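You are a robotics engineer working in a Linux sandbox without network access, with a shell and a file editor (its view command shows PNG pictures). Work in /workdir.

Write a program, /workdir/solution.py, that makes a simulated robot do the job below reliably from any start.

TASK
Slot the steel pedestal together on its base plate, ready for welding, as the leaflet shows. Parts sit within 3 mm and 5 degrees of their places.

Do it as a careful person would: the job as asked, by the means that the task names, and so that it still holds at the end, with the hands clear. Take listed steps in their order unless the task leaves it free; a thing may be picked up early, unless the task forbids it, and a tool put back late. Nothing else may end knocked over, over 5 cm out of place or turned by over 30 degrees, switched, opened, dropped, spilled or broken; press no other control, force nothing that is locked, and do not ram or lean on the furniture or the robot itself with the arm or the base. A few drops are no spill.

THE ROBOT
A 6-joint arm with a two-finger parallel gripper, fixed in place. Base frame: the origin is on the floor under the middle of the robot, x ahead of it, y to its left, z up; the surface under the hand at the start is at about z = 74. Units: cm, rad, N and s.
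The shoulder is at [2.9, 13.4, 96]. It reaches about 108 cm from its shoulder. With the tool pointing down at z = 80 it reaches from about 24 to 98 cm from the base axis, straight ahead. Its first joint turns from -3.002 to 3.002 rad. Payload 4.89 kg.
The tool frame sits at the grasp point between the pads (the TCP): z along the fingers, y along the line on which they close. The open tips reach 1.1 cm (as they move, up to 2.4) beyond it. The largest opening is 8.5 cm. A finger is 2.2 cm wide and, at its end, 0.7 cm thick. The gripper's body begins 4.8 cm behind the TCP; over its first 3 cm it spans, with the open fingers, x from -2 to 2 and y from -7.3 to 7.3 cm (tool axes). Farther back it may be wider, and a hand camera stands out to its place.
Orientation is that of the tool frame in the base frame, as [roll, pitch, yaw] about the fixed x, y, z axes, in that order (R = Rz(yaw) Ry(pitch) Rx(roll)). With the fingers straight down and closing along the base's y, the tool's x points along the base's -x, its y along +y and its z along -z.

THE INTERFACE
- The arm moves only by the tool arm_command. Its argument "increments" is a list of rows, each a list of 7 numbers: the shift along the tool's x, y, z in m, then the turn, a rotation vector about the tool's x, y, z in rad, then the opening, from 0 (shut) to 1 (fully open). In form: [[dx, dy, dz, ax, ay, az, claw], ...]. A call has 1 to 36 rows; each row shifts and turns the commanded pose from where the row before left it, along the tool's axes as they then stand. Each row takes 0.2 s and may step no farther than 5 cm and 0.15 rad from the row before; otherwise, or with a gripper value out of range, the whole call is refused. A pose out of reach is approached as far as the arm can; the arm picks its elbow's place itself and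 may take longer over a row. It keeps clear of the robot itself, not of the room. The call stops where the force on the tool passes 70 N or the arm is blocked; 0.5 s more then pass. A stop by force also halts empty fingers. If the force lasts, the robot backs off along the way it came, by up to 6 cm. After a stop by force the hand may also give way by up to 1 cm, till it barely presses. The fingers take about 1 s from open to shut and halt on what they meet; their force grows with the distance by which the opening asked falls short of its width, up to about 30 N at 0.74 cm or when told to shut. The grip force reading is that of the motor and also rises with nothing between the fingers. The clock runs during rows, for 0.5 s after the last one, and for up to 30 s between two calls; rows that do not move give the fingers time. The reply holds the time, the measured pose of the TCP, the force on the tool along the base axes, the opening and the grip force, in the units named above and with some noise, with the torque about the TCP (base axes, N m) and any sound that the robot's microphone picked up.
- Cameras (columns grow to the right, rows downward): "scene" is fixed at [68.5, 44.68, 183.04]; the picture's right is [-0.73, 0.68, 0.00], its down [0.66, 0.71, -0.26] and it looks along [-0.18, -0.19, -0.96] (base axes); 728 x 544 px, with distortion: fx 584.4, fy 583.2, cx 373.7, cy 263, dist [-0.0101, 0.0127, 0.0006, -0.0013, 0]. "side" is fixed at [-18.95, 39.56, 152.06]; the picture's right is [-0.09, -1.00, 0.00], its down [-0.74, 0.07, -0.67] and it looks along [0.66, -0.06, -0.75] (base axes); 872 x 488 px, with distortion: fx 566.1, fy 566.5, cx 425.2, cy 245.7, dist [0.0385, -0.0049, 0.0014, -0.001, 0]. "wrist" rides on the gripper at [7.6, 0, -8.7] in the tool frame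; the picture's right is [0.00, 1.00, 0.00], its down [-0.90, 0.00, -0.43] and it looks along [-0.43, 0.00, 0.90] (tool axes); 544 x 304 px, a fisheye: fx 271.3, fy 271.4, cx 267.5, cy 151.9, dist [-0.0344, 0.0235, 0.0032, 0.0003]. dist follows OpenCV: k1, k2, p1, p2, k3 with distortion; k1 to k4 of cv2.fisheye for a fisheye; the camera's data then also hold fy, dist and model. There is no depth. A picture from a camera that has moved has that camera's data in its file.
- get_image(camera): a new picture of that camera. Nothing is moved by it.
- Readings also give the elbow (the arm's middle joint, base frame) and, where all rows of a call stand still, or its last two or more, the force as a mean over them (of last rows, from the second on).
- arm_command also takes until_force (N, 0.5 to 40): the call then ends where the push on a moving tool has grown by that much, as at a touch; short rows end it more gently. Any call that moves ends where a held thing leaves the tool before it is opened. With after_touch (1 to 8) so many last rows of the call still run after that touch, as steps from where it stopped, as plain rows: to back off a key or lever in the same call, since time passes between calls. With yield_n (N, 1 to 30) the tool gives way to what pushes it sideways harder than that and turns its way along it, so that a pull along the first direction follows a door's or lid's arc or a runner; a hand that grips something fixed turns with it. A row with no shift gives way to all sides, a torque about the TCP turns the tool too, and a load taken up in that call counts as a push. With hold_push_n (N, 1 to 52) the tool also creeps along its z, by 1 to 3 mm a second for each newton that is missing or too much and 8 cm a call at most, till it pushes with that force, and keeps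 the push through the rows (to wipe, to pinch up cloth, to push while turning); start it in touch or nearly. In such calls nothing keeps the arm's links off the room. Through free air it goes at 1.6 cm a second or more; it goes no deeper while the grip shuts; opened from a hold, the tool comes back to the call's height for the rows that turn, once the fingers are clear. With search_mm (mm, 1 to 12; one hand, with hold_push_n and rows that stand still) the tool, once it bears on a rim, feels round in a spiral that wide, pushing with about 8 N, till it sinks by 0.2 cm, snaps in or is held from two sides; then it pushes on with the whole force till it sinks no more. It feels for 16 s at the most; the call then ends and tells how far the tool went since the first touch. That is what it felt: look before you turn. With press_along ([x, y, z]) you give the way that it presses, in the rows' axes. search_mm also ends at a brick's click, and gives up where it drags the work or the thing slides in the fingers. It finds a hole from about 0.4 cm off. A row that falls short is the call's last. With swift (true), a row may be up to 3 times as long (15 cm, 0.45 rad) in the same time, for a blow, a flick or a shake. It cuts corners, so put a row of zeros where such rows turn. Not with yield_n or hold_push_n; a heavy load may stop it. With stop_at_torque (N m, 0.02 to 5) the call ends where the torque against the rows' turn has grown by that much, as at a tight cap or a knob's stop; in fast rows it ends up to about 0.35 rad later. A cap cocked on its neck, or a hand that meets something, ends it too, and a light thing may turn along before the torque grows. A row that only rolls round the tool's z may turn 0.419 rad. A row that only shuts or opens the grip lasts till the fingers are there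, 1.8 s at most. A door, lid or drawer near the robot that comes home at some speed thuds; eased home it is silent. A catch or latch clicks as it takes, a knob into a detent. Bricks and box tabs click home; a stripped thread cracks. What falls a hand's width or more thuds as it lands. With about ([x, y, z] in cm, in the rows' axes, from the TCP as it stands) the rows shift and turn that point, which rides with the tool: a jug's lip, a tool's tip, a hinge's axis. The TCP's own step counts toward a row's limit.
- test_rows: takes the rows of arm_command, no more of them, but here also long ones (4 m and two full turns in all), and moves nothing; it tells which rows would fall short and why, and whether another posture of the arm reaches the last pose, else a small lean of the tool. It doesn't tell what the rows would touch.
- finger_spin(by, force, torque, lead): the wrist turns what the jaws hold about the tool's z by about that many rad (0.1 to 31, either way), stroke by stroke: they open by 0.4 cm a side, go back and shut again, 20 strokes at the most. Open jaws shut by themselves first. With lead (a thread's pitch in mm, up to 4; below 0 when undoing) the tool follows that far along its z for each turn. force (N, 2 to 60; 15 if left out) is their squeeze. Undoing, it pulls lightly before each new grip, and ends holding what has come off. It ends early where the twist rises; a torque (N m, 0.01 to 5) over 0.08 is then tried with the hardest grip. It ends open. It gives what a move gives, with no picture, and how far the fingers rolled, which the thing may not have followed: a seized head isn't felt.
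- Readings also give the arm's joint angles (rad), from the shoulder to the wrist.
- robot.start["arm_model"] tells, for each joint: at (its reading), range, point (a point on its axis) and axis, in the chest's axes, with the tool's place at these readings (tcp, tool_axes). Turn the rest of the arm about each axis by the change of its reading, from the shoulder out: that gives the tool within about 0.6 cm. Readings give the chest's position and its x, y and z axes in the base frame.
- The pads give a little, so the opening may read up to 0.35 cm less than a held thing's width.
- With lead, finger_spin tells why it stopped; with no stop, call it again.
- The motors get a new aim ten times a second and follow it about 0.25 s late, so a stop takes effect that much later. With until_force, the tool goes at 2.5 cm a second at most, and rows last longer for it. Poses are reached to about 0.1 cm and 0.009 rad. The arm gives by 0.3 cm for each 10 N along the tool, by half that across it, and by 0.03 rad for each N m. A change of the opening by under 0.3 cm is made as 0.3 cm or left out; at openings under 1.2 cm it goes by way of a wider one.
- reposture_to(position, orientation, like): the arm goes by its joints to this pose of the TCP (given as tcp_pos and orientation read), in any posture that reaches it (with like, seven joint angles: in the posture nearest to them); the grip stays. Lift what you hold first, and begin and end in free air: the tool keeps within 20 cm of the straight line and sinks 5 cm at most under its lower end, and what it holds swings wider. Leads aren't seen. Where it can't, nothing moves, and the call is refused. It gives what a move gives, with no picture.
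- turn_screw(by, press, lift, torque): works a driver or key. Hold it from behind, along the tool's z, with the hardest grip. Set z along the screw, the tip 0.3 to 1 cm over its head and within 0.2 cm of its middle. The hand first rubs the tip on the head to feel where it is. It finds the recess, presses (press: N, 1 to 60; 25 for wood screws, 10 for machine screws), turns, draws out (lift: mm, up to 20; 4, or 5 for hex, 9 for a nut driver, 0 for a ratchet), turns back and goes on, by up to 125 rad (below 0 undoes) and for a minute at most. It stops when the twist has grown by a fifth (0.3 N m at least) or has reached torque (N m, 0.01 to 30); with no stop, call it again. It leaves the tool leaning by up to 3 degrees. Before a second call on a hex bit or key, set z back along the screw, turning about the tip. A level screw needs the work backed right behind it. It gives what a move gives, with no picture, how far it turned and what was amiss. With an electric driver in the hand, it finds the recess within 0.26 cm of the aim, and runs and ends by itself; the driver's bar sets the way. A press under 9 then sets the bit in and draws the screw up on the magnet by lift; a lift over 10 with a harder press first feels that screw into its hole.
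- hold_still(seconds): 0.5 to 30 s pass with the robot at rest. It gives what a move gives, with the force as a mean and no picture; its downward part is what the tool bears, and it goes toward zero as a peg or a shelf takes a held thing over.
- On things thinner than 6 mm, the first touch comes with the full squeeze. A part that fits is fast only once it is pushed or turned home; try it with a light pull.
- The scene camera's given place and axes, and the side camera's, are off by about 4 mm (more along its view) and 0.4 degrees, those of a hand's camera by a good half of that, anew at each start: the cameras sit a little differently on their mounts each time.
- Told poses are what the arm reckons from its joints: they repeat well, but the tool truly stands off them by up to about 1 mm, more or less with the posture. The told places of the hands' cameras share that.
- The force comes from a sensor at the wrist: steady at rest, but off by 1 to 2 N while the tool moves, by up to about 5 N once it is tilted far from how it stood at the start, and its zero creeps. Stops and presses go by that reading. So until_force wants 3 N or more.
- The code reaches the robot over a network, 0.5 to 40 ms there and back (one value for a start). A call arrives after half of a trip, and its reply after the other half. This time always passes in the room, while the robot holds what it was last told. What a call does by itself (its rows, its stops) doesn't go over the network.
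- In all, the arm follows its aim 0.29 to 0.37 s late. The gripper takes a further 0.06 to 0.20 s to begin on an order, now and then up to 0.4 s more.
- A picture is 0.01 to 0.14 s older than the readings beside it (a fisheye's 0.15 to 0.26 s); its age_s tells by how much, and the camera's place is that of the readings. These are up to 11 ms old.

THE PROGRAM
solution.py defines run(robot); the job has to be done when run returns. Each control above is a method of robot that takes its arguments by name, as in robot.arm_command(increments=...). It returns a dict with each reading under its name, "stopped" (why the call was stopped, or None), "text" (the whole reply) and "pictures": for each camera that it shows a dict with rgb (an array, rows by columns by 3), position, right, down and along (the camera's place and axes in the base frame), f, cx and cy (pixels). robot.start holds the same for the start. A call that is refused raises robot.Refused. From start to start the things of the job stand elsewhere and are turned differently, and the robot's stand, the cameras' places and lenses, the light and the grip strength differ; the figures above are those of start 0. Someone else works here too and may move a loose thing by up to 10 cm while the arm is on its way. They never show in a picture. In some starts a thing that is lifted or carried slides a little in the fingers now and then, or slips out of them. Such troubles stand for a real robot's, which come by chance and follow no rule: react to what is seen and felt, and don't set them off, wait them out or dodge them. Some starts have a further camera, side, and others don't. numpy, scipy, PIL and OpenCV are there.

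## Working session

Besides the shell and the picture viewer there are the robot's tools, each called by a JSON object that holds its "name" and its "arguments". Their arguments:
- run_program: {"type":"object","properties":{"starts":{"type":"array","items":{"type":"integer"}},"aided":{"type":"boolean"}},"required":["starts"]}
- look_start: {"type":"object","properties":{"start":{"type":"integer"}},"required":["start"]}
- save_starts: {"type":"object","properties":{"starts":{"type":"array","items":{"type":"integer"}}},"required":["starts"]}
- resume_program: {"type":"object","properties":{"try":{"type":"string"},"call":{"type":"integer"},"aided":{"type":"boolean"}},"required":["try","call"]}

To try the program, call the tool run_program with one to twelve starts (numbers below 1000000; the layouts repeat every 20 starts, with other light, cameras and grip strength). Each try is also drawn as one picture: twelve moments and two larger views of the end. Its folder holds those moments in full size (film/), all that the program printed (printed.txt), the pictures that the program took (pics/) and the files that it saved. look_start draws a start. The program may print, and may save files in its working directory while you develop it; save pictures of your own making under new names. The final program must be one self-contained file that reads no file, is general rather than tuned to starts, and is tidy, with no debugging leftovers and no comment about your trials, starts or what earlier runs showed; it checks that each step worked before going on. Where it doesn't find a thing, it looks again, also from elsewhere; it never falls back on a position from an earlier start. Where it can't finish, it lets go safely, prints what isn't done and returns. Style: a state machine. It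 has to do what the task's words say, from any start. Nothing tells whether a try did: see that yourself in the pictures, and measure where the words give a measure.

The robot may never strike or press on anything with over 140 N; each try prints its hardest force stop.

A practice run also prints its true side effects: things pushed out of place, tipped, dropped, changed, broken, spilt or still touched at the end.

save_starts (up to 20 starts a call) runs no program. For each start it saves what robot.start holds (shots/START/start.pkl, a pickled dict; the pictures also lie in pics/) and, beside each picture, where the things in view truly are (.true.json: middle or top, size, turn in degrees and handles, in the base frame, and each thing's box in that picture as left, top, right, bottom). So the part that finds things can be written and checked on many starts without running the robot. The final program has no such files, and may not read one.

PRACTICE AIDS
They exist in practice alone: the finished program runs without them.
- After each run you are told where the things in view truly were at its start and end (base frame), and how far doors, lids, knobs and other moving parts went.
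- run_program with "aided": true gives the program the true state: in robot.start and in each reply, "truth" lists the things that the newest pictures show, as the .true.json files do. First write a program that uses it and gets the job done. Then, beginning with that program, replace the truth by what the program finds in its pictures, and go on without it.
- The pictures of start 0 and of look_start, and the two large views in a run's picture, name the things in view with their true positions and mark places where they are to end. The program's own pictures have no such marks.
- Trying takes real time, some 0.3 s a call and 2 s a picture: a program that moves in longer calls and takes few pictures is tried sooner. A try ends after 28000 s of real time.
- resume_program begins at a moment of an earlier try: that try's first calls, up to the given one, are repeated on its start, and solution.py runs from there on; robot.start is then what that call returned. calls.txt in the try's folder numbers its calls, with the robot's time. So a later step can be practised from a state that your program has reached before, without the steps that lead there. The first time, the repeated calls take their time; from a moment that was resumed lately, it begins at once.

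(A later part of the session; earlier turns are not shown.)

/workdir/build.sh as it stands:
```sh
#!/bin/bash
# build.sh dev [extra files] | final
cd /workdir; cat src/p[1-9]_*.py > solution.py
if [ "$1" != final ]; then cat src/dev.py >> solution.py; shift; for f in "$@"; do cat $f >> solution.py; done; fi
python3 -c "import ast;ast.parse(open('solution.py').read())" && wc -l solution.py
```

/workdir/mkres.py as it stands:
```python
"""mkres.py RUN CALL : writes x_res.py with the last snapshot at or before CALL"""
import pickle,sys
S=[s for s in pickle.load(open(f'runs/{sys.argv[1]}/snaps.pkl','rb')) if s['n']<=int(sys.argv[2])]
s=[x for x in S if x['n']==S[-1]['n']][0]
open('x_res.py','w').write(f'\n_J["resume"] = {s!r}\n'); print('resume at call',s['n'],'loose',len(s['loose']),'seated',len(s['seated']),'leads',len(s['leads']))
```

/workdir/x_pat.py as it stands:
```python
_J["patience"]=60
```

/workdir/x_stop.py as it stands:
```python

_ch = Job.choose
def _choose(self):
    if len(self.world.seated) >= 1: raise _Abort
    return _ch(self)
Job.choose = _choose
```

{"name": "resume_program", "arguments": {"try": "042_start132", "call": 162, "aided": true}}

```text
start 132: the program ran to its end; ended at 1048 s after 392 calls; force stops 0; side effects: none; picture: runs/043_start132/film.png
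truly, at the start (base frame, cm): long web middle [27.6, 64.4, 77.7], turned -45.0 degrees; long web middle [24.0, 60.8, 77.7], turned -45.0 degrees; cross rib middle [64.7, 27.2, 76.9], turned -45.0 degrees; cross rib middle [61.2, 23.7, 76.9], turned -45.0 degrees; cross rib middle [57.6, 20.2, 76.9], turned -45.0 degrees; end plate middle [15.5, 59.4, 77.4], turned -45.0 degrees; end plate middle [22.6, 52.3, 77.4], turned -45.0 degrees; slotted top plate middle [55.5, 11.0, 76.6], turned -45.0 degrees; wide bush middle [46.3, 9.8, 75.2], turned 89.0 degrees; wide bush middle [38.7, 26.7, 75.2], turned -48.0 degrees; lifting lug middle [11.7, 54.1, 76.8], turned -45.0 degrees; lifting lug middle [17.3, 48.4, 76.8], turned -45.0 degrees; corner boss middle [72.4, 30.6, 75.2], turned 7.0 degrees; corner boss middle [78.4, 26.6, 75.2], turned 49.0 degrees; corner boss middle [56.6, 41.6, 75.2], turned 156.0 degrees; corner boss middle [54.1, 1.6, 75.2], turned 30.0 degrees
truly, at the end (base frame, cm): long web middle [41.0, 38.2, 77.3], turned -45.0 degrees; long web middle [43.8, 41.0, 77.3], turned -45.0 degrees; cross rib middle [38.6, 43.5, 77.5], turned 45.0 degrees; cross rib middle [42.5, 39.6, 77.5], turned 45.0 degrees; cross rib middle [46.3, 35.7, 77.5], turned 45.0 degrees; end plate middle [47.9, 34.1, 77.0], turned -135.0 degrees; end plate middle [37.0, 45.1, 77.0], turned -135.0 degrees; slotted top plate middle [42.4, 39.6, 80.2], turned -45.0 degrees; wide bush middle [40.5, 41.5, 80.8], turned 127.0 degrees; wide bush middle [44.4, 37.7, 80.8], turned -40.0 degrees; lifting lug middle [47.5, 34.7, 81.9], turned -135.0 degrees; lifting lug middle [37.5, 44.6, 81.9], turned -135.0 degrees; corner boss middle [31.5, 43.2, 75.3], turned 36.0 degrees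; corner boss middle [38.9, 50.6, 75.3], turned 91.0 degrees; corner boss middle [53.4, 36.0, 75.3], turned 148.0 degrees; corner boss middle [46.1, 28.7, 75.3], turned 82.0 degrees
END real 679 s; calls 554 pics 69 left []
```

```bash
cd /workdir && python3 sm.py 043 | cut -c1-200; grep "plan (" runs/043_start132/full.txt | head -5 | cut -c1-280; python3 mkres.py 042_start128 292 && sed -i 's/>= 1:/>= 2:/' x_stop.py && ./build.sh dev x_pat.py x_stop.py x_res.py
```

```text
##### 043_start132 r1 r1 r1 p1 p1(sl0.27) p1 b1 b1 l1 l1 b1 b1 b1 b1 | scans 1 exam 5 base [] maxF 4.6 left []
     plan ('cross rib [14.79, -2.66, 0.2] ypr [89.3, -0.0, 90.0]', ('shove', 'pick', '[14.8, -9.2, 2.4] lean 0 twist -33', 'w', 0, 'tips', [-6.54, -0.2, -2.42], 'to', 'cross rib [14.79, 13.34, 0.2] ypr [89.3, -0.0, 90.0]', '[14.8, 6.8, 2.4] lean 0 twist -24'))
     plan ('cross rib [14.49, 10.67, 0.2] ypr [90.0, 0.0, 90.0]', ('', 'pick', '[14.5, 12.7, 2.1] lean 0 twist -22', 'w', 5, 'tips', [2.0, -0.18, -2.5], 'to', 'cross rib [40.5, 1.67, 1.6] ypr [90.0, 0.0, 90.0]', '[40.5, 3.7, 3.5] lean 0 twist -45'))
     plan ('cross rib [40.45, 1.61, 1.6] ypr [89.8, -0.0, 90.0]', ('scoop', 'pick', '[42.1, 1.6, 1.6] lean 90 twist -90', 'w', 0.4, 'tips', [0.0, 0.0, -3.2], 'to', 'cross rib [5.5, -0.0, 3.5] ypr [90.0, 0.0, 0.0]', '[5.5, -0.0, 5.2] lean 0 twist -18'))
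     plan ('cross rib [24.5, 2.0, 2.9] ypr [0.0, 0.0, 0.0]', ('', 'pick', '[24.5, 2.0, 4.6] lean 0 twist 55', 'w', 0.4, 'tips', [0.0, 0.0, -3.2], 'to', 'cross rib [0.0, -0.0, 3.5] ypr [90.0, 0.0, 0.0]', '[-0.0, -0.0, 5.2] lean 0 twist -12'))
     plan ('cross rib [24.5, 7.0, 2.9] ypr [0.0, 0.0, 0.0]', ('', 'pick', '[24.5, 7.0, 4.6] lean 0 twist 58', 'w', 0.4, 'tips', [0.0, 0.0, -3.2], 'to', 'cross rib [-5.5, -0.0, 3.5] ypr [90.0, 0.0, 0.0]', '[-5.5, -0.0, 5.2] lean 0 twist -6'))
resume at call 292 loose 15 seated 0 leads 61
1793 solution.py
```

{"name": "resume_program", "arguments": {"try": "042_start128", "call": 292, "aided": true}}

```text
start 128: the program ran to its end; ended at 810 s after 108 calls; force stops 0; side effects: none; picture: runs/044_start128/film.png
truly, at the start (base frame, cm): long web middle [27.6, 71.4, 77.7], turned -45.0 degrees; long web middle [24.0, 67.9, 77.7], turned -45.0 degrees; cross rib middle [64.7, 34.3, 76.9], turned -45.0 degrees; cross rib middle [61.2, 30.8, 76.9], turned -45.0 degrees; cross rib middle [57.6, 27.2, 76.9], turned -45.0 degrees; end plate middle [15.6, 66.5, 77.4], turned -45.0 degrees; end plate middle [22.6, 59.4, 77.4], turned -45.0 degrees; slotted top plate middle [55.5, 18.0, 76.6], turned -45.0 degrees; wide bush middle [84.9, 16.8, 75.2], turned 91.0 degrees; wide bush middle [68.7, 37.0, 75.2], turned -24.0 degrees; lifting lug middle [11.7, 61.2, 76.8], turned -45.0 degrees; lifting lug middle [17.3, 55.5, 76.8], turned -45.0 degrees; corner boss middle [63.6, 47.0, 75.2], turned 98.0 degrees; corner boss middle [42.6, 21.9, 75.2], turned 92.0 degrees; corner boss middle [67.0, 8.2, 75.2], turned -118.0 degrees; corner boss middle [77.8, 31.0, 75.2], turned -131.0 degrees
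truly, at the end (base frame, cm): long web middle [43.8, 48.1, 77.3], turned -45.0 degrees; long web middle [41.0, 45.3, 77.3], turned 135.0 degrees; cross rib middle [64.7, 34.3, 76.9], turned -45.0 degrees; cross rib middle [61.2, 30.8, 76.9], turned -45.0 degrees; cross rib middle [57.6, 27.2, 76.9], turned -45.0 degrees; end plate middle [15.6, 66.5, 77.4], turned -45.0 degrees; end plate middle [22.6, 59.4, 77.4], turned -45.0 degrees; slotted top plate middle [55.1, 17.7, 76.6], turned -46.0 degrees; wide bush middle [84.9, 16.8, 75.2], turned 91.0 degrees; wide bush middle [68.7, 37.0, 75.2], turned -24.0 degrees; lifting lug middle [11.7, 61.2, 76.8], turned -45.0 degrees; lifting lug middle [17.3, 55.5, 76.8], turned -45.0 degrees; corner boss middle [63.6, 47.0, 75.2], turned 98.0 degrees; corner boss middle [42.6, 21.9, 75.2], turned 92.0 degrees; corner boss middle [67.0, 8.2, 75.2], turned -118.0 degrees; corner boss middle [77.8, 31.0, 75.2], turned -131.0 degrees
END real 211 s; calls 400 pics 21 left ['cross rib', 'cross rib', 'cross rib', 'end plate', 'end plate', 'top plate', 'wide bush',
```

```bash
cd /workdir && grep -v "pic wrist\|fit_edges" runs/044_start128/full.txt | cut -c1-200 | head -48; cat v/mc.txt
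```

```text
== examine  call 292 t=591.6 w=1.29 lead 1.00 [0.0, -14.0, 0.0]
     find ('long web', [0.0, -14.0, 0.0], 'long web [0.84, -10.55, 0.2] ypr [-179.8, -0.0, 90.0]', 'TRUE-exp [0.11, 0.05, -0.04] at [0.94, -10.49, 0.16] yaw 135.0 tilt 90')
     plan ('long web [0.84, -10.55, 0.2] ypr [-179.8, -0.0, 90.0]', ('drag', 'pick', '[0.8, -10.2, 2.8] lean 0 twist -8', 'w', 0, 'tips', [0.0, 0.2, -2.4], 'to', 'long web [0.85, -13.55, 0.2] ypr [-17
== approach long web call 298 t=599.3 w=8.51
== shove long web call 300 t=625.0 w=0.0
   [301] t=626.2  at [0.83, -10.22, 4.19] F [0.2, -0.4, -0.2] M [0.07, 0.0, 0.01] w 0.0 | None
   [302] t=629.4 4 at [0.83, -10.24, 2.74] F [-0.1, -0.5, 0.1] M [0.04, 0.01, 0.01] w 0.0 | r 13: F
   [303] t=630.4  at [0.83, -10.24, 2.74] F [-0.5, -0.9, 2.2] M [0.09, -0.02, 0.0] w 0.0 | None
   [304] t=632.8 13 at [0.86, -13.68, 2.75] F [1.7, 1.7, 3.5] M [0.06, 0.02, -0.01] w 0.0 | None
   [305] t=634.4  at [0.85, -13.34, 6.6] F [0.1, -1.0, -1.1] M [0.14, -0.02, -0.01] w 0.0 | None
== examine  call 305 t=634.4 w=0.0 lead 1.00 [0.8, -13.5, -0.0]
     find ('long web', [0.8, -13.5, -0.0], 'long web [0.86, -13.86, 0.2] ypr [-178.8, 0.0, 90.0]', 'TRUE-exp [0.08, -0.03, -0.04] at [0.94, -13.89, 0.16] yaw 136.0 tilt 90')
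     plan ('long web [0.86, -13.86, 0.2] ypr [-178.8, 0.0, 90.0]', ('', 'pick', '[0.9, -13.7, 2.1] lean 0 twist 80', 'w', 5, 'tips', [0.0, -0.18, -2.5], 'to', 'long web [31.5, -9.4, 3.1] ypr [180.0, 0
== approach long web call 313 t=642.4 w=8.51
== grasp long web call 315 t=656.9 w=6.03
   [321] t=666.4 5 at [0.91, -13.59, 1.86] F [0.2, -0.3, -0.5] M [0.08, 0.0, 0.0] w 6.03 | r 14: F
== carry long web call 325 t=671.5 w=5.0
== set_down long web call 326 t=675.4 w=5.0
   [327] t=680.8 4 at [31.58, -9.19, 5.11] F [0.5, -0.4, -3.1] M [0.06, 0.02, -0.01] w 5.0 | r 25: F
== release long web call 327 t=680.8 w=5.0
   [328] t=682.4  at [31.58, -9.19, 5.11] F [0.2, -0.3, -0.7] M [0.03, 0.0, 0.0] w 5.96 | None
   [329] t=683.8  at [31.56, -9.19, 9.12] F [-0.3, -0.4, -1.1] M [0.07, -0.06, -0.02] w 5.96 | None
== examine  call 329 t=683.8 w=5.96 lead 1.00 [31.5, -9.4, 2.9]
     find ('long web', [31.5, -9.4, 2.9], 'long web [31.54, -9.37, 3.1] ypr [-180.0, -0.0, 90.0]', 'TRUE-exp [0.09, -0.0, -0.04] at [31.63, -9.37, 3.06] yaw 135.0 tilt 90')
     plan ('long web [31.54, -9.37, 3.1] ypr [-180.0, -0.0, 90.0]', ('scoop', 'pick', '[31.5, -7.5, 3.1] lean 90 twist -90', 'w', 0.4, 'tips', [0.0, 0.0, -3.2], 'to', 'long web [0.0, -2.0, 3.3] ypr [1
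== approach long web call 337 t=691.8 w=8.51
== scoop long web call 339 t=703.5 w=1.92
   [340] t=705.2  at [31.52, -4.7, 5.65] F [-1.0, -3.4, -3.3] M [0.15, 0.22, -0.16] w 1.92 | None
   [341] t=707.2 5 at [31.59, -6.26, 4.29] F [-0.8, -3.1, -3.0] M [0.14, 0.23, -0.13] w 1.92 | None
   [342] t=708.8  at [31.49, -6.17, 4.59] F [-1.3, -3.0, 3.8] M [-0.25, 0.66, -0.2] w 1.11 | None
   [343] t=712.2  at [31.53, -7.21, 7.84] F [-0.9, -3.4, -6.2] M [0.15, 0.23, -0.19] w 0.41 | None
   [344] t=713.5  at [31.53, -7.21, 7.84] F [-0.6, -3.5, -6.1] M [0.16, 0.24, -0.22] w 0.41 | None
   [345] t=716.7  at [31.5, -12.85, 10.74] F [0.2, -0.3, -3.5] M [0.07, 0.02, 0.0] w 0.41 | None
   [346] t=718.7 4 at [31.52, -12.82, 10.06] F [0.1, -0.4, -3.3] M [0.07, 0.0, 0.0] w 0.41 | r 7: F
   [347] t=720.1  at [31.52, -12.81, 10.07] F [-0.1, -0.5, -0.6] M [0.09, -0.02, -0.01] w 1.29 | None
== grasp long web call 347 t=720.1 w=1.29
   [352] t=725.6 5 at [31.56, -12.69, 8.01] F [0.2, -0.1, -0.5] M [0.02, 0.02, 0.02] w 1.29 | None
== carry long web call 354 t=728.6 w=0.41
== insert long web call 356 t=733.7 w=0.41
   [361] t=742.3 5 at [-0.62, -2.53, 6.1] F [0.2, -0.6, -2.8] M [0.09, 0.01, 0.0] w 0.41 | r 18: F
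   [366] t=749.1 5 at [0.05, -1.97, 5.2] F [0.6, -0.7, -3.4] M [0.03, 0.0, 0.03] w 0.41 | r 9: F
     PROBE long web True off [0.04, 0.03, -0.01] touches 1 slide -0.01
== release long web call 366 t=749.1 w=0.41
   [367] t=750.5  at [-0.06, -1.97, 5.22] F [0.3, -0.2, -0.9] M [0.05, 0.02, 0.02] w 1.29 | None
   [368] t=752.1  at [0.04, -2.01, 9.21] F [0.1, 0.1, -1.5] M [0.01, 0.01, -0.01] w 1.29 | None
== inspect  call 368 t=752.1 w=1.29
     plan ('long web [-28.0, 7.0, 3.7] ypr [0.0, 0.0, 0.0]', ('', 'pick', '[-28.0, 7.0, 5.6] lean 0 twist -72', 'w', 0.4, 'tips', [0.0, 0.0, -3.2], 'to', 'long web [0.0, 2.0, 3.3] ypr [0.0, 0.0, 0.0]'
== approach long web call 371 t=753.3 w=1.29
[('grasp scoop', 71), ('shove grasp scoop', 34), ('grasp-ring grasp-ring shove grasp scoop', 3), ('shove drag grasp scoop', 2), ('drag grasp scoop', 2), ('shove shove grasp scoop', 2), ('grasp-ring shove shove grasp scoop', 2), ('drag shove grasp scoop', 1), ('grasp-ring shove grasp scoop', 1)]
```

```bash
cd /workdir && rm -rf src_v5e && cp -r src src_v5e && cat x_drop.py x_cfg.py; cat sm.py
```

```text
_DROP = dict(p=0.35, most=5, kinds=None, seed=0)
def _setup(job):
    st = job.arm.robot.start
    rng = np.random.default_rng([_DROP["seed"], int(abs(np.asarray(st["pictures"]["wrist"]["rgb"], float).sum())) % 100000] if st.get("pictures") and "wrist" in st["pictures"] else _DROP["seed"])
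    seen, done = set(), []
    def inject(spy, call, kw):
        rows = kw["increments"]
        if _J["state"] == "carry" and job.held is not None and len(rows) > 4 and job.plan.goal in job.world.empty and id(job.plan) not in seen:
            seen.add(id(job.plan)); done.append(job.plan)
            k = job.part.kind
            if sum(d == 1 for d in done if isinstance(d, int)) < _DROP["most"] and (not _DROP["kinds"] or k.name in _DROP["kinds"]) and rng.random() < _DROP["p"]:
                done.append(1); n = int(rng.integers(1, len(rows) - 1))
                w = min(1.0, (job.arm.width + 1.0) / 8.5)
                o = call(increments=(rows[:n] + [r[:6] + [w] for r in rows[n:n + 2]])[:33] + [[0.0] * 6 + [w]] * 3); spy.n += 1
                o = call(increments=[[0.0] * 7] * 2)
                print(f"NOTE injected drop of {k.name} at row {n}/{len(rows)}")
                o = dict(o); o["stopped"] = "stopped in row 1: the held thing left the tool"
                return o
        return call(**kw)
    _J["inject"] = inject
_J["setup"] = _setup
_DROP.update(p=0.35, most=7, seed=2); _J["patience"]=40
import sys,re,glob
for run in [r.split('/')[1] for a in sys.argv[1:] for r in sorted(glob.glob(f'runs/{a}*' if '_' not in a else f'runs/{a}'))]:
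    L=open(f'runs/{run}/full.txt').read().split('\n'); line=[]
    for l in L:
        m=re.match(r'\s+PROBE (.*) (True|False) off (\[.*\]) touches (\d+) slide (\S+)',l)
        if m: o=eval(m[3]); line.append(f"{m[1].split()[1][0]}{m[4]}"+(f"(sl{m[5]})" if abs(float(m[5]))>.15 else '')+(f"[{o[0]},{o[1]}]" if int(m[4])>2 else '')+('' if m[2]=='True' else 'FAIL'))
    print('#####',run,' '.join(line),'| scans',sum(l.startswith('== scan') for l in L),'exam',sum(l.startswith('== examine') for l in L),'base',[l.strip()[10:] for l in L if 'move_base' in l][-1:], 'maxF',max([sum(x*x for x in eval(m[1]))**.5 for l in L for m in [re.search(r' F (\[.*?\])',l)] if m]+[0]).__round__(1),L[-2][L[-2].find('left'):][:60])
    tr=False; prev=''
    for i,l in enumerate(L):
        o=None
        if l.startswith(('trouble','CRASH','NOTE','== put_aside')) or 'test_rows' in l or 'limit' in l:
            tr=True
            if 'in row 1: the held' not in l: o=l[:90]
        elif tr and l.startswith('     find ') and ', None, ' not in l:
            m=re.search(r"'(\w+ \w+) (\[.*?\]) ypr (\[.*?\])', '(?:TRUE-exp (\[.*?\]).*tilt (\d+))?",l); o=f"  found {m[1]} {m[2]} {m[3]} err {m[4]} tilt {m[5]}"
        elif tr and l.startswith('     plan'):
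            m=re.search(r"\('(scoop|shove|drag|)', 'pick', '\[.*?\] lean (\d+).*?'w', (?:np.float64\()?([\d.]+).*'to', '\w+ \w+ (\[.*?\]) ypr \[.*?, .*?, (.*?)\]",l); o=f"  plan {m[1]} lean {m[2]} w {m[3]} to {m[4]} roll {m[5]}" if m else '  NO PLAN'
        elif l.startswith('== inspect'): tr=False
        if o and o!=prev: print(f'  {i+1}',o); prev=o
```

```bash
cd /workdir && echo '_DROP.update(p=0.4, most=5, seed=7); _J["patience"]=50' > x_cfg.py && ./build.sh dev x_drop.py x_cfg.py
```

```text
1807 solution.py
```

{"name": "run_program", "arguments": {"starts": [137,138,139,140,141,142,143,144], "aided": true}}

```text
start 137: the program ran to its end; ended at 3934 s after 1855 calls; force stops 0; side effects: none; picture: runs/045_start137/film.png
truly, at the start (base frame, cm): long web middle [20.5, 64.4, 77.7], turned -45.0 degrees; long web middle [17.0, 60.8, 77.7], turned -45.0 degrees; cross rib middle [57.6, 27.2, 76.9], turned -45.0 degrees; cross rib middle [54.1, 23.7, 76.9], turned -45.0 degrees; cross rib middle [50.6, 20.2, 76.9], turned -45.0 degrees; end plate middle [8.5, 59.4, 77.4], turned -45.0 degrees; end plate middle [15.5, 52.3, 77.4], turned -45.0 degrees; slotted top plate middle [48.4, 11.0, 76.6], turned -45.0 degrees; wide bush middle [62.8, -0.4, 75.2], turned -19.0 degrees; wide bush middle [76.1, 16.4, 75.2], turned -52.0 degrees; lifting lug middle [4.6, 54.1, 76.8], turned -45.0 degrees; lifting lug middle [10.2, 48.4, 76.8], turned -45.0 degrees; corner boss middle [30.5, 26.5, 75.2], turned 13.0 degrees; corner boss middle [67.5, 7.4, 75.2], turned -12.0 degrees; corner boss middle [66.2, 28.8, 75.2], turned 62.0 degrees; corner boss middle [35.6, 21.1, 75.2], turned 36.0 degrees
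truly, at the end (base frame, cm): long web middle [49.9, 31.3, 75.7], turned -105.0 degrees; long web middle [25.4, 45.9, 75.2], turned -114.0 degrees; cross rib middle [45.4, 29.6, 75.4], turned 22.0 degrees; cross rib middle [28.4, 46.6, 75.6], turned 61.0 degrees; cross rib middle [58.0, 27.7, 75.6], turned 129.0 degrees; end plate middle [8.5, 59.4, 77.4], turned -45.0 degrees; end plate middle [15.9, 40.6, 74.2], turned 40.0 degrees; slotted top plate middle [48.4, 11.0, 76.6], turned -45.0 degrees; wide bush middle [62.8, -0.4, 75.2], turned -19.0 degrees; wide bush middle [76.1, 16.4, 75.2], turned -52.0 degrees; lifting lug middle [4.6, 54.1, 76.8], turned -45.0 degrees; lifting lug middle [10.2, 48.4, 76.8], turned -45.0 degrees; corner boss middle [30.5, 26.5, 75.2], turned 13.0 degrees; corner boss middle [67.5, 7.4, 75.2], turned -12.0 degrees; corner boss middle [66.2, 28.8, 75.2], turned 62.0 degrees; corner boss middle [35.4, 20.5, 75.2], turned 22.0 degrees
END real 3560 s; calls 1855 pics 368 left ['end plate', 'end plate', 'top plate', 'wide bush', 'wide bush', 'lifting lug', 'liftin

start 138: the program ran to its end; ended at 940 s after 522 calls; force stops 0; side effects: none; picture: runs/045_start138/film.png
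truly, at the start (base frame, cm): long web middle [41.7, 71.4, 77.7], turned -45.0 degrees; long web middle [38.2, 67.9, 77.7], turned -45.0 degrees; cross rib middle [78.8, 34.3, 76.9], turned -45.0 degrees; cross rib middle [75.3, 30.8, 76.9], turned -45.0 degrees; cross rib middle [71.8, 27.2, 76.9], turned -45.0 degrees; end plate middle [29.7, 66.5, 77.4], turned -45.0 degrees; end plate middle [36.8, 59.4, 77.4], turned -45.0 degrees; slotted top plate middle [69.6, 18.0, 76.6], turned -45.0 degrees; wide bush middle [90.2, 13.3, 75.2], turned -174.0 degrees; wide bush middle [54.4, 22.4, 75.2], turned 136.0 degrees; lifting lug middle [25.8, 61.2, 76.8], turned -45.0 degrees; lifting lug middle [31.5, 55.5, 76.8], turned -45.0 degrees; corner boss middle [95.9, 32.5, 75.2], turned -142.0 degrees; corner boss middle [65.2, 11.2, 75.2], turned 17.0 degrees; corner boss middle [81.7, 3.0, 75.2], turned 85.0 degrees; corner boss middle [61.0, 29.5, 75.2], turned -53.0 degrees
truly, at the end (base frame, cm): long web middle [55.1, 45.3, 77.3], turned -45.0 degrees; long web middle [58.0, 48.1, 77.3], turned -45.0 degrees; cross rib middle [52.7, 50.6, 77.5], turned 45.0 degrees; cross rib middle [56.5, 46.7, 77.5], turned 45.0 degrees; cross rib middle [60.5, 42.8, 77.5], turned 45.0 degrees; end plate middle [62.1, 41.2, 77.0], turned -135.0 degrees; end plate middle [51.1, 52.2, 77.0], turned -135.0 degrees; slotted top plate middle [56.6, 46.7, 80.2], turned -45.0 degrees; wide bush middle [58.6, 44.8, 80.8], turned -144.0 degrees; wide bush middle [54.7, 48.7, 80.8], turned 164.0 degrees; lifting lug middle [61.5, 41.8, 81.9], turned -135.0 degrees; lifting lug middle [51.6, 51.6, 81.9], turned -135.0 degrees; corner boss middle [60.2, 35.7, 75.3], turned -139.0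 degrees; corner boss middle [45.6, 50.3, 75.3], turned 142.0 degrees; corner boss middle [67.6, 43.1, 75.3], turned 114.0 degrees; corner boss middle [53.0, 57.7, 75.3], turned 27.0 degrees
END real 933 s; calls 522 pics 123 left []

start 139: the program ran to its end; ended at 1915 s after 913 calls; force stops 0; side effects: none; picture: runs/045_start139/film.png
truly, at the start (base frame, cm): long web middle [27.6, 64.3, 77.7], turned -45.0 degrees; long web middle [24.0, 60.8, 77.7], turned -45.0 degrees; cross rib middle [64.7, 27.2, 76.9], turned -45.0 degrees; cross rib middle [61.2, 23.7, 76.9], turned -45.0 degrees; cross rib middle [57.6, 20.2, 76.9], turned -45.0 degrees; end plate middle [15.6, 59.4, 77.4], turned -45.0 degrees; end plate middle [22.6, 52.3, 77.4], turned -45.0 degrees; slotted top plate middle [55.5, 11.0, 76.6], turned -45.0 degrees; wide bush middle [51.4, 44.9, 75.2], turned 41.0 degrees; wide bush middle [77.2, 35.1, 75.2], turned -169.0 degrees; lifting lug middle [11.7, 54.1, 76.8], turned -45.0 degrees; lifting lug middle [17.3, 48.4, 76.8], turned -45.0 degrees; corner boss middle [49.7, 5.3, 75.2], turned 100.0 degrees; corner boss middle [81.3, 10.8, 75.2], turned -133.0 degrees; corner boss middle [58.2, 39.0, 75.2], turned 166.0 degrees; corner boss middle [79.6, 6.0, 75.2], turned 156.0 degrees
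truly, at the end (base frame, cm): long web middle [41.0, 38.2, 77.3], turned -45.0 degrees; long web middle [43.8, 41.0, 77.3], turned -45.0 degrees; cross rib middle [38.5, 43.5, 77.5], turned 45.0 degrees; cross rib middle [42.4, 39.7, 77.5], turned -135.0 degrees; cross rib middle [46.3, 35.7, 77.5], turned 45.0 degrees; end plate middle [47.9, 34.1, 77.0], turned -135.0 degrees; end plate middle [37.0, 45.1, 77.0], turned -135.0 degrees; slotted top plate middle [42.4, 39.6, 80.2], turned -45.0 degrees; wide bush middle [44.4, 37.7, 80.8], turned 41.0 degrees; wide bush middle [40.5, 41.6, 80.8], turned -149.0 degrees; lifting lug middle [47.4, 34.7, 81.9], turned -135.0 degrees; lifting lug middle [37.4, 44.6, 81.9], turned -135.0 degrees; corner boss middle [46.0, 28.7, 75.3], turned 160.0 degrees; corner boss middle [31.5, 43.2, 75.3], turned -166.0 degrees; corner boss middle [53.4, 36.0, 75.3], turned 166.0 degrees; corner boss middle [38.8, 50.6, 75.3], turned -149.0 degrees
END real 2061 s; calls 913 pics 192 left []

start 140: the program ran to its end; ended at 1390 s after 670 calls; force stops 0; side effects: none; picture: runs/045_start140/film.png
truly, at the start (base frame, cm): long web middle [31.1, 60.8, 77.7], turned -45.0 degrees; long web middle [27.6, 57.3, 77.7], turned -45.0 degrees; cross rib middle [68.2, 23.7, 76.9], turned -45.0 degrees; cross rib middle [64.7, 20.2, 76.9], turned -45.0 degrees; cross rib middle [61.2, 16.6, 76.9], turned -45.0 degrees; end plate middle [19.1, 55.9, 77.4], turned -45.0 degrees; end plate middle [26.2, 48.8, 77.4], turned -45.0 degrees; slotted top plate middle [59.0, 7.4, 76.6], turned -45.0 degrees; wide bush middle [40.1, 27.2, 75.2], turned -39.0 degrees; wide bush middle [86.4, 7.1, 75.2], turned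 -88.0 degrees; lifting lug middle [15.2, 50.6, 76.8], turned -45.0 degrees; lifting lug middle [20.9, 44.9, 76.8], turned -45.0 degrees; corner boss middle [71.1, 5.9, 75.7], turned 56.0 degrees; corner boss middle [80.8, 6.1, 75.2], turned -143.0 degrees; corner boss middle [85.6, 30.2, 75.2], turned 44.0 degrees; corner boss middle [50.5, 5.0, 75.2], turned -39.0 degrees
truly, at the end (base frame, cm): long web middle [47.4, 37.5, 77.3], turned -45.0 degrees; long web middle [44.6, 34.7, 77.3], turned -45.0 degrees; cross rib middle [42.1, 40.0, 77.5], turned 45.0 degrees; cross rib middle [46.0, 36.1, 77.5], turned 45.0 degrees; cross rib middle [49.9, 32.2, 77.5], turned -135.0 degrees; end plate middle [51.5, 30.6, 77.0], turned -135.0 degrees; end plate middle [40.5, 41.6, 77.0], turned -135.0 degrees; slotted top plate middle [46.0, 36.1, 80.2], turned -45.0 degrees; wide bush middle [47.9, 34.1, 80.8], turned -39.0 degrees; wide bush middle [44.0, 38.0, 80.8], turned -16.0 degrees; lifting lug middle [15.2, 50.6, 76.8], turned -45.0 degrees; lifting lug middle [38.9, 41.2, 76.9], turned -124.0 degrees; corner boss middle [71.1, 5.9, 75.7], turned 56.0 degrees; corner boss middle [80.8, 6.1, 75.2], turned -143.0 degrees; corner boss middle [85.6, 30.2, 75.2], turned 44.0 degrees; corner boss middle [50.5, 5.0, 75.2], turned -39.0 degrees
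NOTE search aborted
END real 1574 s; calls 670 pics 207 left ['lifting lug', 'lifting lug', 'corner boss', 'corner boss', 'corner boss', 'corner boss'

start 141: the program ran to its end; ended at 1355 s after 644 calls; force stops 0; side effects: none; picture: runs/045_start141/film.png
truly, at the start (base frame, cm): long web middle [31.1, 67.9, 77.7], turned -45.0 degrees; long web middle [27.6, 64.3, 77.7], turned -45.0 degrees; cross rib middle [68.2, 30.8, 76.9], turned -45.0 degrees; cross rib middle [64.7, 27.2, 76.9], turned -45.0 degrees; cross rib middle [61.2, 23.7, 76.9], turned -45.0 degrees; end plate middle [19.1, 62.9, 77.4], turned -45.0 degrees; end plate middle [26.2, 55.9, 77.4], turned -45.0 degrees; slotted top plate middle [59.0, 14.5, 76.6], turned -45.0 degrees; wide bush middle [86.4, 31.6, 75.2], turned -49.0 degrees; wide bush middle [84.5, 24.7, 75.2], turned 63.0 degrees; lifting lug middle [15.2, 57.6, 76.8], turned -45.0 degrees; lifting lug middle [20.9, 52.0, 76.8], turned -45.0 degrees; corner boss middle [62.8, 37.1, 75.2], turned -129.0 degrees; corner boss middle [56.0, 6.9, 75.2], turned 64.0 degrees; corner boss middle [70.1, 46.6, 75.2], turned -121.0 degrees; corner boss middle [76.3, 5.5, 75.2], turned 17.0 degrees
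truly, at the end (base frame, cm): long web middle [47.4, 44.5, 77.3], turned -45.0 degrees; long web middle [44.5, 41.7, 77.3], turned -45.0 degrees; cross rib middle [42.1, 47.0, 77.5], turned 45.0 degrees; cross rib middle [46.0, 43.1, 77.5], turned 45.0 degrees; cross rib middle [49.9, 39.2, 77.5], turned 45.0 degrees; end plate middle [51.5, 37.7, 77.0], turned -135.0 degrees; end plate middle [40.5, 48.7, 77.0], turned -135.0 degrees; slotted top plate middle [46.0, 43.1, 80.2], turned -45.0 degrees; wide bush middle [48.0, 41.2, 80.8], turned -28.0 degrees; wide bush middle [44.1, 45.1, 80.8], turned 91.0 degrees; lifting lug middle [50.9, 38.2, 81.9], turned -135.0 degrees; lifting lug middle [41.0, 48.1, 81.9], turned -135.0 degrees; corner boss middle [35.0, 46.7, 75.3], turned -99.0 degrees; corner boss middle [42.4, 54.1, 75.3], turned 114.0 degrees; corner boss middle [57.0, 39.5, 75.3], turned -121.0 degrees; corner boss middle [49.5, 32.1, 75.3], turned 67.0 degrees
END real 1540 s; calls 644 pics 148 left []

start 142: the program ran to its end; ended at 1649 s after 628 calls; force stops 0; side effects: none; picture: runs/045_start142/film.png
truly, at the start (base frame, cm): long web middle [31.1, 60.8, 77.7], turned -45.0 degrees; long web middle [27.6, 57.3, 77.7], turned -45.0 degrees; cross rib middle [68.2, 23.7, 76.9], turned -45.0 degrees; cross rib middle [64.7, 20.2, 76.9], turned -45.0 degrees; cross rib middle [61.2, 16.6, 76.9], turned -45.0 degrees; end plate middle [19.1, 55.9, 77.4], turned -45.0 degrees; end plate middle [26.2, 48.8, 77.4], turned -45.0 degrees; slotted top plate middle [59.0, 7.4, 76.6], turned -45.0 degrees; wide bush middle [52.0, 49.1, 75.2], turned 174.0 degrees; wide bush middle [82.2, 30.6, 75.2], turned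 -117.0 degrees; lifting lug middle [15.2, 50.6, 76.8], turned -45.0 degrees; lifting lug middle [20.9, 44.9, 76.8], turned -45.0 degrees; corner boss middle [39.4, 25.8, 75.2], turned -24.0 degrees; corner boss middle [84.3, 11.5, 75.2], turned 65.0 degrees; corner boss middle [53.7, 2.0, 75.2], turned -159.0 degrees; corner boss middle [69.5, 31.7, 75.2], turned -105.0 degrees
truly, at the end (base frame, cm): long web middle [44.6, 34.7, 77.3], turned -45.0 degrees; long web middle [47.4, 37.5, 77.3], turned -45.0 degrees; cross rib middle [37.9, 35.8, 78.5], turned -134.0 degrees; cross rib middle [46.0, 36.1, 77.5], turned 45.0 degrees; cross rib middle [49.9, 32.2, 77.5], turned 45.0 degrees; end plate middle [19.1, 55.9, 77.4], turned -45.0 degrees; end plate middle [26.2, 48.8, 77.4], turned -45.0 degrees; slotted top plate middle [59.1, 7.4, 76.6], turned -45.0 degrees; wide bush middle [51.3, 51.1, 75.2], turned 177.0 degrees; wide bush middle [82.2, 30.6, 75.2], turned -117.0 degrees; lifting lug middle [15.2, 50.6, 76.8], turned -45.0 degrees; lifting lug middle [20.9, 44.9, 76.8], turned -45.0 degrees; corner boss middle [39.4, 25.8, 75.2], turned -24.0 degrees; corner boss middle [84.3, 11.5, 75.2], turned 65.0 degrees; corner boss middle [53.7, 2.0, 75.2], turned -159.0 degrees; corner boss middle [69.5, 31.7, 75.2], turned -105.0 degrees
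NOTE search aborted
END real 1956 s; calls 628 pics 205 left ['cross rib', 'end plate', 'end plate', 'top plate', 'wide bush', 'wide bush', 'lifting l

start 143: the program ran to its end; ended at 1555 s after 683 calls; force stops 1, the hardest at 70 N; side effects: none; picture: runs/045_start143/film.png
truly, at the start (base frame, cm): long web middle [31.1, 67.9, 77.7], turned -45.0 degrees; long web middle [27.6, 64.4, 77.7], turned -45.0 degrees; cross rib middle [68.2, 30.8, 76.9], turned -45.0 degrees; cross rib middle [64.7, 27.2, 76.9], turned -45.0 degrees; cross rib middle [61.2, 23.7, 76.9], turned -45.0 degrees; end plate middle [19.1, 62.9, 77.4], turned -45.0 degrees; end plate middle [26.2, 55.9, 77.4], turned -45.0 degrees; slotted top plate middle [59.0, 14.5, 76.6], turned -45.0 degrees; wide bush middle [46.4, 26.5, 75.2], turned 55.0 degrees; wide bush middle [91.8, 19.4, 75.2], turned 125.0 degrees; lifting lug middle [15.2, 57.6, 76.8], turned -45.0 degrees; lifting lug middle [20.8, 52.0, 76.8], turned -45.0 degrees; corner boss middle [83.8, 30.2, 75.2], turned 40.0 degrees; corner boss middle [87.3, 27.5, 75.2], turned 75.0 degrees; corner boss middle [78.2, 42.6, 75.2], turned 54.0 degrees; corner boss middle [69.3, 3.0, 75.2], turned 110.0 degrees
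truly, at the end (base frame, cm): long web middle [45.3, 42.6, 77.3], turned -43.0 degrees; long web middle [48.1, 45.5, 77.3], turned -43.0 degrees; cross rib middle [42.7, 47.9, 77.5], turned -133.0 degrees; cross rib middle [46.7, 44.1, 77.5], turned 47.0 degrees; cross rib middle [50.7, 40.3, 77.5], turned 47.0 degrees; end plate middle [52.3, 38.8, 77.0], turned -133.0 degrees; end plate middle [41.0, 49.3, 77.0], turned -133.0 degrees; slotted top plate middle [41.0, 38.1, 74.9], turned -43.0 degrees; wide bush middle [25.0, 61.8, 76.6], turned 45.0 degrees; wide bush middle [91.8, 19.4, 75.2], turned 125.0 degrees; lifting lug middle [15.2, 57.6, 76.8], turned -45.0 degrees; lifting lug middle [20.8, 52.0, 76.8], turned -45.0 degrees; corner boss middle [83.8, 30.2, 75.2], turned 40.0 degrees; corner boss middle [87.3, 27.5, 75.2], turned 75.0 degrees; corner boss middle [78.2, 42.6, 75.2], turned 54.0 degrees; corner boss middle [69.3, 3.0, 75.2], turned 110.0 degrees
END real 2268 s; calls 683 pics 164 left ['top plate', 'wide bush', 'wide bush', 'lifting lug', 'lifting lug', 'corner boss', 'cor

start 144: the program ran to its end; ended at 737 s after 295 calls; force stops 0; side effects: none; picture: runs/045_start144/film.png
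truly, at the start (base frame, cm): long web middle [31.1, 75.0, 77.7], turned -45.0 degrees; long web middle [27.6, 71.4, 77.7], turned -45.0 degrees; cross rib middle [68.2, 37.8, 76.9], turned -45.0 degrees; cross rib middle [64.7, 34.3, 76.9], turned -45.0 degrees; cross rib middle [61.2, 30.8, 76.9], turned -45.0 degrees; end plate middle [19.1, 70.0, 77.4], turned -45.0 degrees; end plate middle [26.2, 62.9, 77.4], turned -45.0 degrees; slotted top plate middle [59.0, 21.6, 76.6], turned -45.0 degrees; wide bush middle [56.1, 11.5, 75.2], turned 18.0 degrees; wide bush middle [41.7, 30.4, 75.2], turned -35.0 degrees; lifting lug middle [15.2, 64.7, 76.8], turned -45.0 degrees; lifting lug middle [20.8, 59.0, 76.8], turned -45.0 degrees; corner boss middle [70.2, 6.8, 75.2], turned 51.0 degrees; corner boss middle [88.1, 39.3, 75.2], turned -145.0 degrees; corner boss middle [45.9, 26.5, 75.2], turned -1.0 degrees; corner boss middle [43.7, 37.4, 75.2], turned 92.0 degrees
truly, at the end (base frame, cm): long web middle [44.5, 48.8, 77.3], turned -45.0 degrees; long web middle [47.4, 51.7, 77.3], turned -45.0 degrees; cross rib middle [46.0, 50.3, 77.5], turned 45.0 degrees; cross rib middle [49.9, 46.3, 77.5], turned 45.0 degrees; cross rib middle [53.4, 39.7, 75.0], turned -135.0 degrees; end plate middle [19.1, 70.0, 77.4], turned -45.0 degrees; end plate middle [26.2, 62.9, 77.4], turned -45.0 degrees; slotted top plate middle [59.0, 21.6, 76.6], turned -45.0 degrees; wide bush middle [56.1, 11.5, 75.2], turned 18.0 degrees; wide bush middle [25.1, 68.9, 76.6], turned 5.0 degrees; lifting lug middle [15.2, 64.7, 76.8], turned -45.0 degrees; lifting lug middle [20.8, 59.0, 76.8], turned -45.0 degrees; corner boss middle [70.2, 6.8, 75.2], turned 51.0 degrees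; corner boss middle [88.1, 39.3, 75.2], turned -145.0 degrees; corner boss middle [29.4, 73.2, 76.6], turned 47.0 degrees; corner boss middle [36.1, 40.3, 75.2], turned 97.0 degrees
END real 1658 s; calls 295 pics 77 left ['cross rib', 'end plate', 'end plate', 'top plate', 'wide bush', 'wide bush', 'lifting lu
```

```bash
cd /workdir && python3 sm.py 045_start137 | cut -c1-150 | head -100
```

```text
##### 045_start137 w0(sl3.84)FAIL w7(sl0.37)[0.33,-0.04] w1 r1 r2(sl0.86) r2(sl1.24) p0(sl6.44)FAIL p0(sl8.35)FAIL p0(sl6.35)FAIL p29(sl0.59)[0.29,0.3
  86 NOTE injected drop of long web at row 4/13
  143 NOTE injected drop of cross rib at row 5/22
  151   found cross rib [14.46, -8.52, 1.13] [31.5, -7.7, 85.0] err [-0.13, 0.02, -0.06] tilt 85
  152   plan  lean 9 w 5 to [40.5, 4.0, 1.6] roll 90.0
  168   found cross rib [40.58, 3.99, 1.6] [90.0, 0.0, 90.0] err [-0.11, -0.0, -0.03] tilt 90
  169   plan scoop lean 90 w 0.4 to [5.5, -0.0, 3.5] roll 0.0
  186 NOTE injected drop of cross rib at row 5/17
  199   found cross rib [32.82, 2.52, 1.6] [-87.3, 0.0, 90.0] err [-0.05, -0.03, -0.03] tilt 90
  200   plan  lean 0 w 5 to [32.5, -9.2, 3.1] roll 90.0
  206 trouble: the part is not between the fingers
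  217   found cross rib [34.33, -1.89, 1.6] [-79.6, 0.0, 90.0] err [-0.14, -0.01, -0.03] tilt 90
  218   plan  lean 0 w 5 to [32.5, -9.2, 3.1] roll 90.0
  226 trouble: stopped in row 8: the held thing left the tool; the commanded pose is now the mea
  232   found cross rib [35.71, -4.09, 2.34] [-121.0, -9.0, 96.0] err [-0.04, 0.0, -0.07] tilt 96
  233   plan  lean 11 w 5 to [32.5, -9.2, 3.1] roll 90.0
  249   found cross rib [32.45, -9.14, 3.1] [-179.9, -0.0, 90.0] err [-0.17, -0.04, -0.03] tilt 90
  250   plan scoop lean 90 w 0.4 to [5.5, -0.0, 3.5] roll 0.0
  309 NOTE injected drop of cross rib at row 9/19
  317   found cross rib [13.57, 1.8, 0.88] [64.6, 4.9, 100.1] err [-0.1, 0.02, -0.01] tilt 100
  318   plan  lean 11 w 5 to [40.5, 4.0, 1.6] roll 90.0
  334   found cross rib [40.48, 4.02, 1.6] [89.8, -0.0, 90.0] err [-0.08, 0.03, -0.03] tilt 90
  335   plan scoop lean 90 w 0.4 to [0.0, -0.0, 3.5] roll 0.0
  351 NOTE injected drop of cross rib at row 10/19
  359   found cross rib [14.66, 1.31, 0.2] [90.5, 0.0, 90.0] err [-0.13, 0.02, -0.03] tilt 90
  360   plan shove lean 0 w 0 to [14.66, 9.31, 0.2] roll 90.0
  374   found cross rib [14.51, 9.17, 0.2] [90.2, 0.0, 90.0] err [-0.14, -0.06, -0.03] tilt 90
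  375   plan  lean 0 w 5 to [40.5, 4.0, 1.6] roll 90.0
  383 trouble: stopped in row 8: the held thing left the tool; the commanded pose is now the mea
  389   found cross rib [24.81, 7.15, 1.6] [89.9, 0.0, 90.0] err [-0.11, -0.0, -0.03] tilt 90
  390   plan  lean 0 w 5 to [40.5, 4.0, 1.6] roll 90.0
  406   found cross rib [40.45, 3.97, 1.6] [89.9, 0.0, 90.0] err [-0.12, 0.01, -0.03] tilt 90
  407   plan scoop lean 90 w 0.4 to [0.0, -0.0, 3.5] roll 0.0
  454 trouble: the part is not between the fingers
  460   found end plate [-10.1, 1.76, 3.95] [3.6, -0.0, 0.0] err [1.81, -14.81, -1.08] tilt 180
  461   plan  lean 0 w 0.4 to [-7.77, 0.0, 3.05] roll 0.0
  474 trouble: the part is not between the fingers
  480   found end plate [-10.51, -2.19, 4.05] [7.4, 4.3, 1.7] err [-4.0, -10.88, -3.88] tilt 90
  481   plan  lean 5 w 0.4 to [-7.77, -0.0, 3.05] roll 0.0
  494 trouble: the part is not between the fingers
  500   found end plate [-9.81, -7.51, 4.03] [6.6, 0.0, -0.0] err [-4.7, -5.56, -3.86] tilt 90
  501   plan  lean 0 w 0.4 to [-7.77, -0.0, 3.05] roll 0.0
  587 == put_aside end plate call 725 t=1496.0 w=0.41
  599   found end plate [24.5, -0.56, 3.55] [-0.2, 0.0, 0.0] err [-39.01, -12.5, -3.38] tilt 90
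  600   plan  lean 0 w 0.4 to [7.77, -0.0, 3.05] roll 0.0
  643 == put_aside end plate call 759 t=1577.8 w=0.41
  655   found end plate [24.47, 4.56, 3.51] [0.2, 0.0, 0.0] err [-38.99, -17.63, -3.34] tilt 90
  656   plan  lean 0 w 0.4 to [7.77, -0.0, 3.05] roll 0.0
  699 == put_aside end plate call 794 t=1659.2 w=0.41
  711   found end plate [24.49, -0.44, 3.49] [0.2, 0.0, 0.0] err [-39.01, -12.62, -3.32] tilt 90
  712   plan  lean 0 w 0.4 to [7.77, -0.0, 3.05] roll 0.0
  755 == put_aside end plate call 825 t=1733.3 w=0.41
  767   found end plate [24.47, 4.59, 3.48] [0.1, 0.0, 0.0] err [-38.98, -17.66, -3.31] tilt 90
  768   plan  lean 0 w 0.4 to [7.77, -0.0, 3.05] roll 0.0
  811 == put_aside end plate call 860 t=1814.6 w=0.41
  823   found end plate [24.51, -0.52, 3.49] [-0.1, 0.0, 0.0] err [-39.02, -12.55, -3.32] tilt 90
  824   plan  lean 0 w 0.4 to [7.77, -0.0, 3.05] roll 0.0
  867 == put_aside end plate call 897 t=1897.0 w=0.41
  879   found end plate [24.53, 4.46, 3.57] [-0.2, -0.0, 0.0] err [-39.04, -17.52, -3.4] tilt 90
  880   plan  lean 0 w 0.4 to [7.77, -0.0, 3.05] roll 0.0
  923 == put_aside end plate call 928 t=1973.3 w=0.41
  935   found end plate [24.57, -0.45, 3.47] [-0.1, 0.0, 0.0] err [-39.09, -12.62, -3.3] tilt 90
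  936   plan  lean 0 w 0.4 to [7.77, -0.0, 3.05] roll 0.0
  979 == put_aside end plate call 962 t=2054.2 w=0.41
  991   found end plate [24.51, 4.55, 3.46] [-0.2, 0.0, 0.0] err [-39.02, -17.61, -3.29] tilt 90
  992   plan  lean 0 w 0.4 to [7.77, -0.0, 3.05] roll 0.0
  1035 == put_aside end plate call 993 t=2131.6 w=0.41
  1047   found end plate [24.47, -0.46, 3.47] [-0.0, 0.0, 0.0] err [-38.98, -12.6, -3.3] tilt 90
  1048   plan  lean 0 w 0.4 to [7.77, -0.0, 3.05] roll 0.0
  1091 == put_aside end plate call 1029 t=2215.1 w=0.41
  1103   found end plate [24.67, 4.53, 3.48] [0.1, 0.0, 0.0] err [-39.19, -17.6, -3.32] tilt 90
  1104   plan  lean 0 w 0.4 to [7.77, -0.0, 3.05] roll 0.0
  1147 == put_aside end plate call 1064 t=2297.5 w=0.41
  1159   found end plate [24.51, -0.45, 3.51] [-0.2, 0.0, 0.0] err [-39.02, -12.62, -3.34] tilt 90
  1160   plan  lean 0 w 0.4 to [7.77, -0.0, 3.05] roll 0.0
  1203 == put_aside end plate call 1095 t=2372.2 w=0.41
  1215   found end plate [24.5, 4.62, 3.41] [0.1, 0.0, 0.0] err [-39.01, -17.69, -3.24] tilt 90
  1216   plan  lean 0 w 0.4 to [7.77, -0.0, 3.05] roll 0.0
  1259 == put_aside end plate call 1129 t=2451.8 w=0.41
  1271   found end plate [24.5, -0.4, 3.52] [0.0, 0.0, 0.0] err [-39.02, -12.67, -3.35] tilt 90
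  1272   plan  lean 0 w 0.4 to [7.77, -0.0, 3.05] roll 0.0
  1343 == put_aside end plate call 1265 t=2693.3 w=0.41
  1354   found end plate [24.86, 4.46, 3.49] [-0.1, -0.0, 0.0] err [-39.38, -17.53, -3.32] tilt 90
  1355   plan  lean 0 w 0.4 to [7.77, -0.0, 3.05] roll 0.0
  1398 == put_aside end plate call 1296 t=2767.9 w=0.41
  1410   found end plate [24.43, -0.43, 3.45] [0.1, 0.0, 0.0] err [-38.95, -12.64, -3.28] tilt 90
  1411   plan  lean 0 w 0.4 to [7.77, -0.0, 3.05] roll 0.0
  1454 == put_aside end plate call 1327 t=2844.1 w=0.41
  1466   found end plate [24.49, 4.53, 3.43] [0.1, 0.0, 0.0] err [-39.0, -17.6, -3.26] tilt 90
  1467   plan  lean 0 w 0.4 to [7.77, -0.0, 3.05] roll 0.0
  1510 == put_aside end plate call 1361 t=2924.5 w=0.41
  1522   found end plate [24.56, -0.5, 3.5] [0.1, 0.0, 0.0] err [-39.08, -12.57, -3.33] tilt 90
  1523   plan  lean 0 w 0.4 to [7.77, -0.0, 3.05] roll 0.0
  1531 trouble: stopped in row 16: the held thing left the tool; the commanded pose is now the me
  1550   found end plate [-8.63, -11.48, 2.97] [27.6, 10.0, -1.3] err [-5.89, -1.59, -2.81] tilt 90
  1551   plan  lean 10 w 0.4 to [-7.77, -0.0, 3.05] roll 0.0
  1559 trouble: stopped in row 5: the held thing left the tool; the commanded pose is now the mea
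  1565   found end plate [-8.66, -11.98, 2.99] [23.8, 9.9, -0.4] err [-5.85, -1.09, -2.83] tilt 90
  1566   plan  lean 10 w 0.4 to [-7.77, -0.0, 3.05] roll 0.0
  1637 == put_aside end plate call 1536 t=3270.9 w=0.41
```

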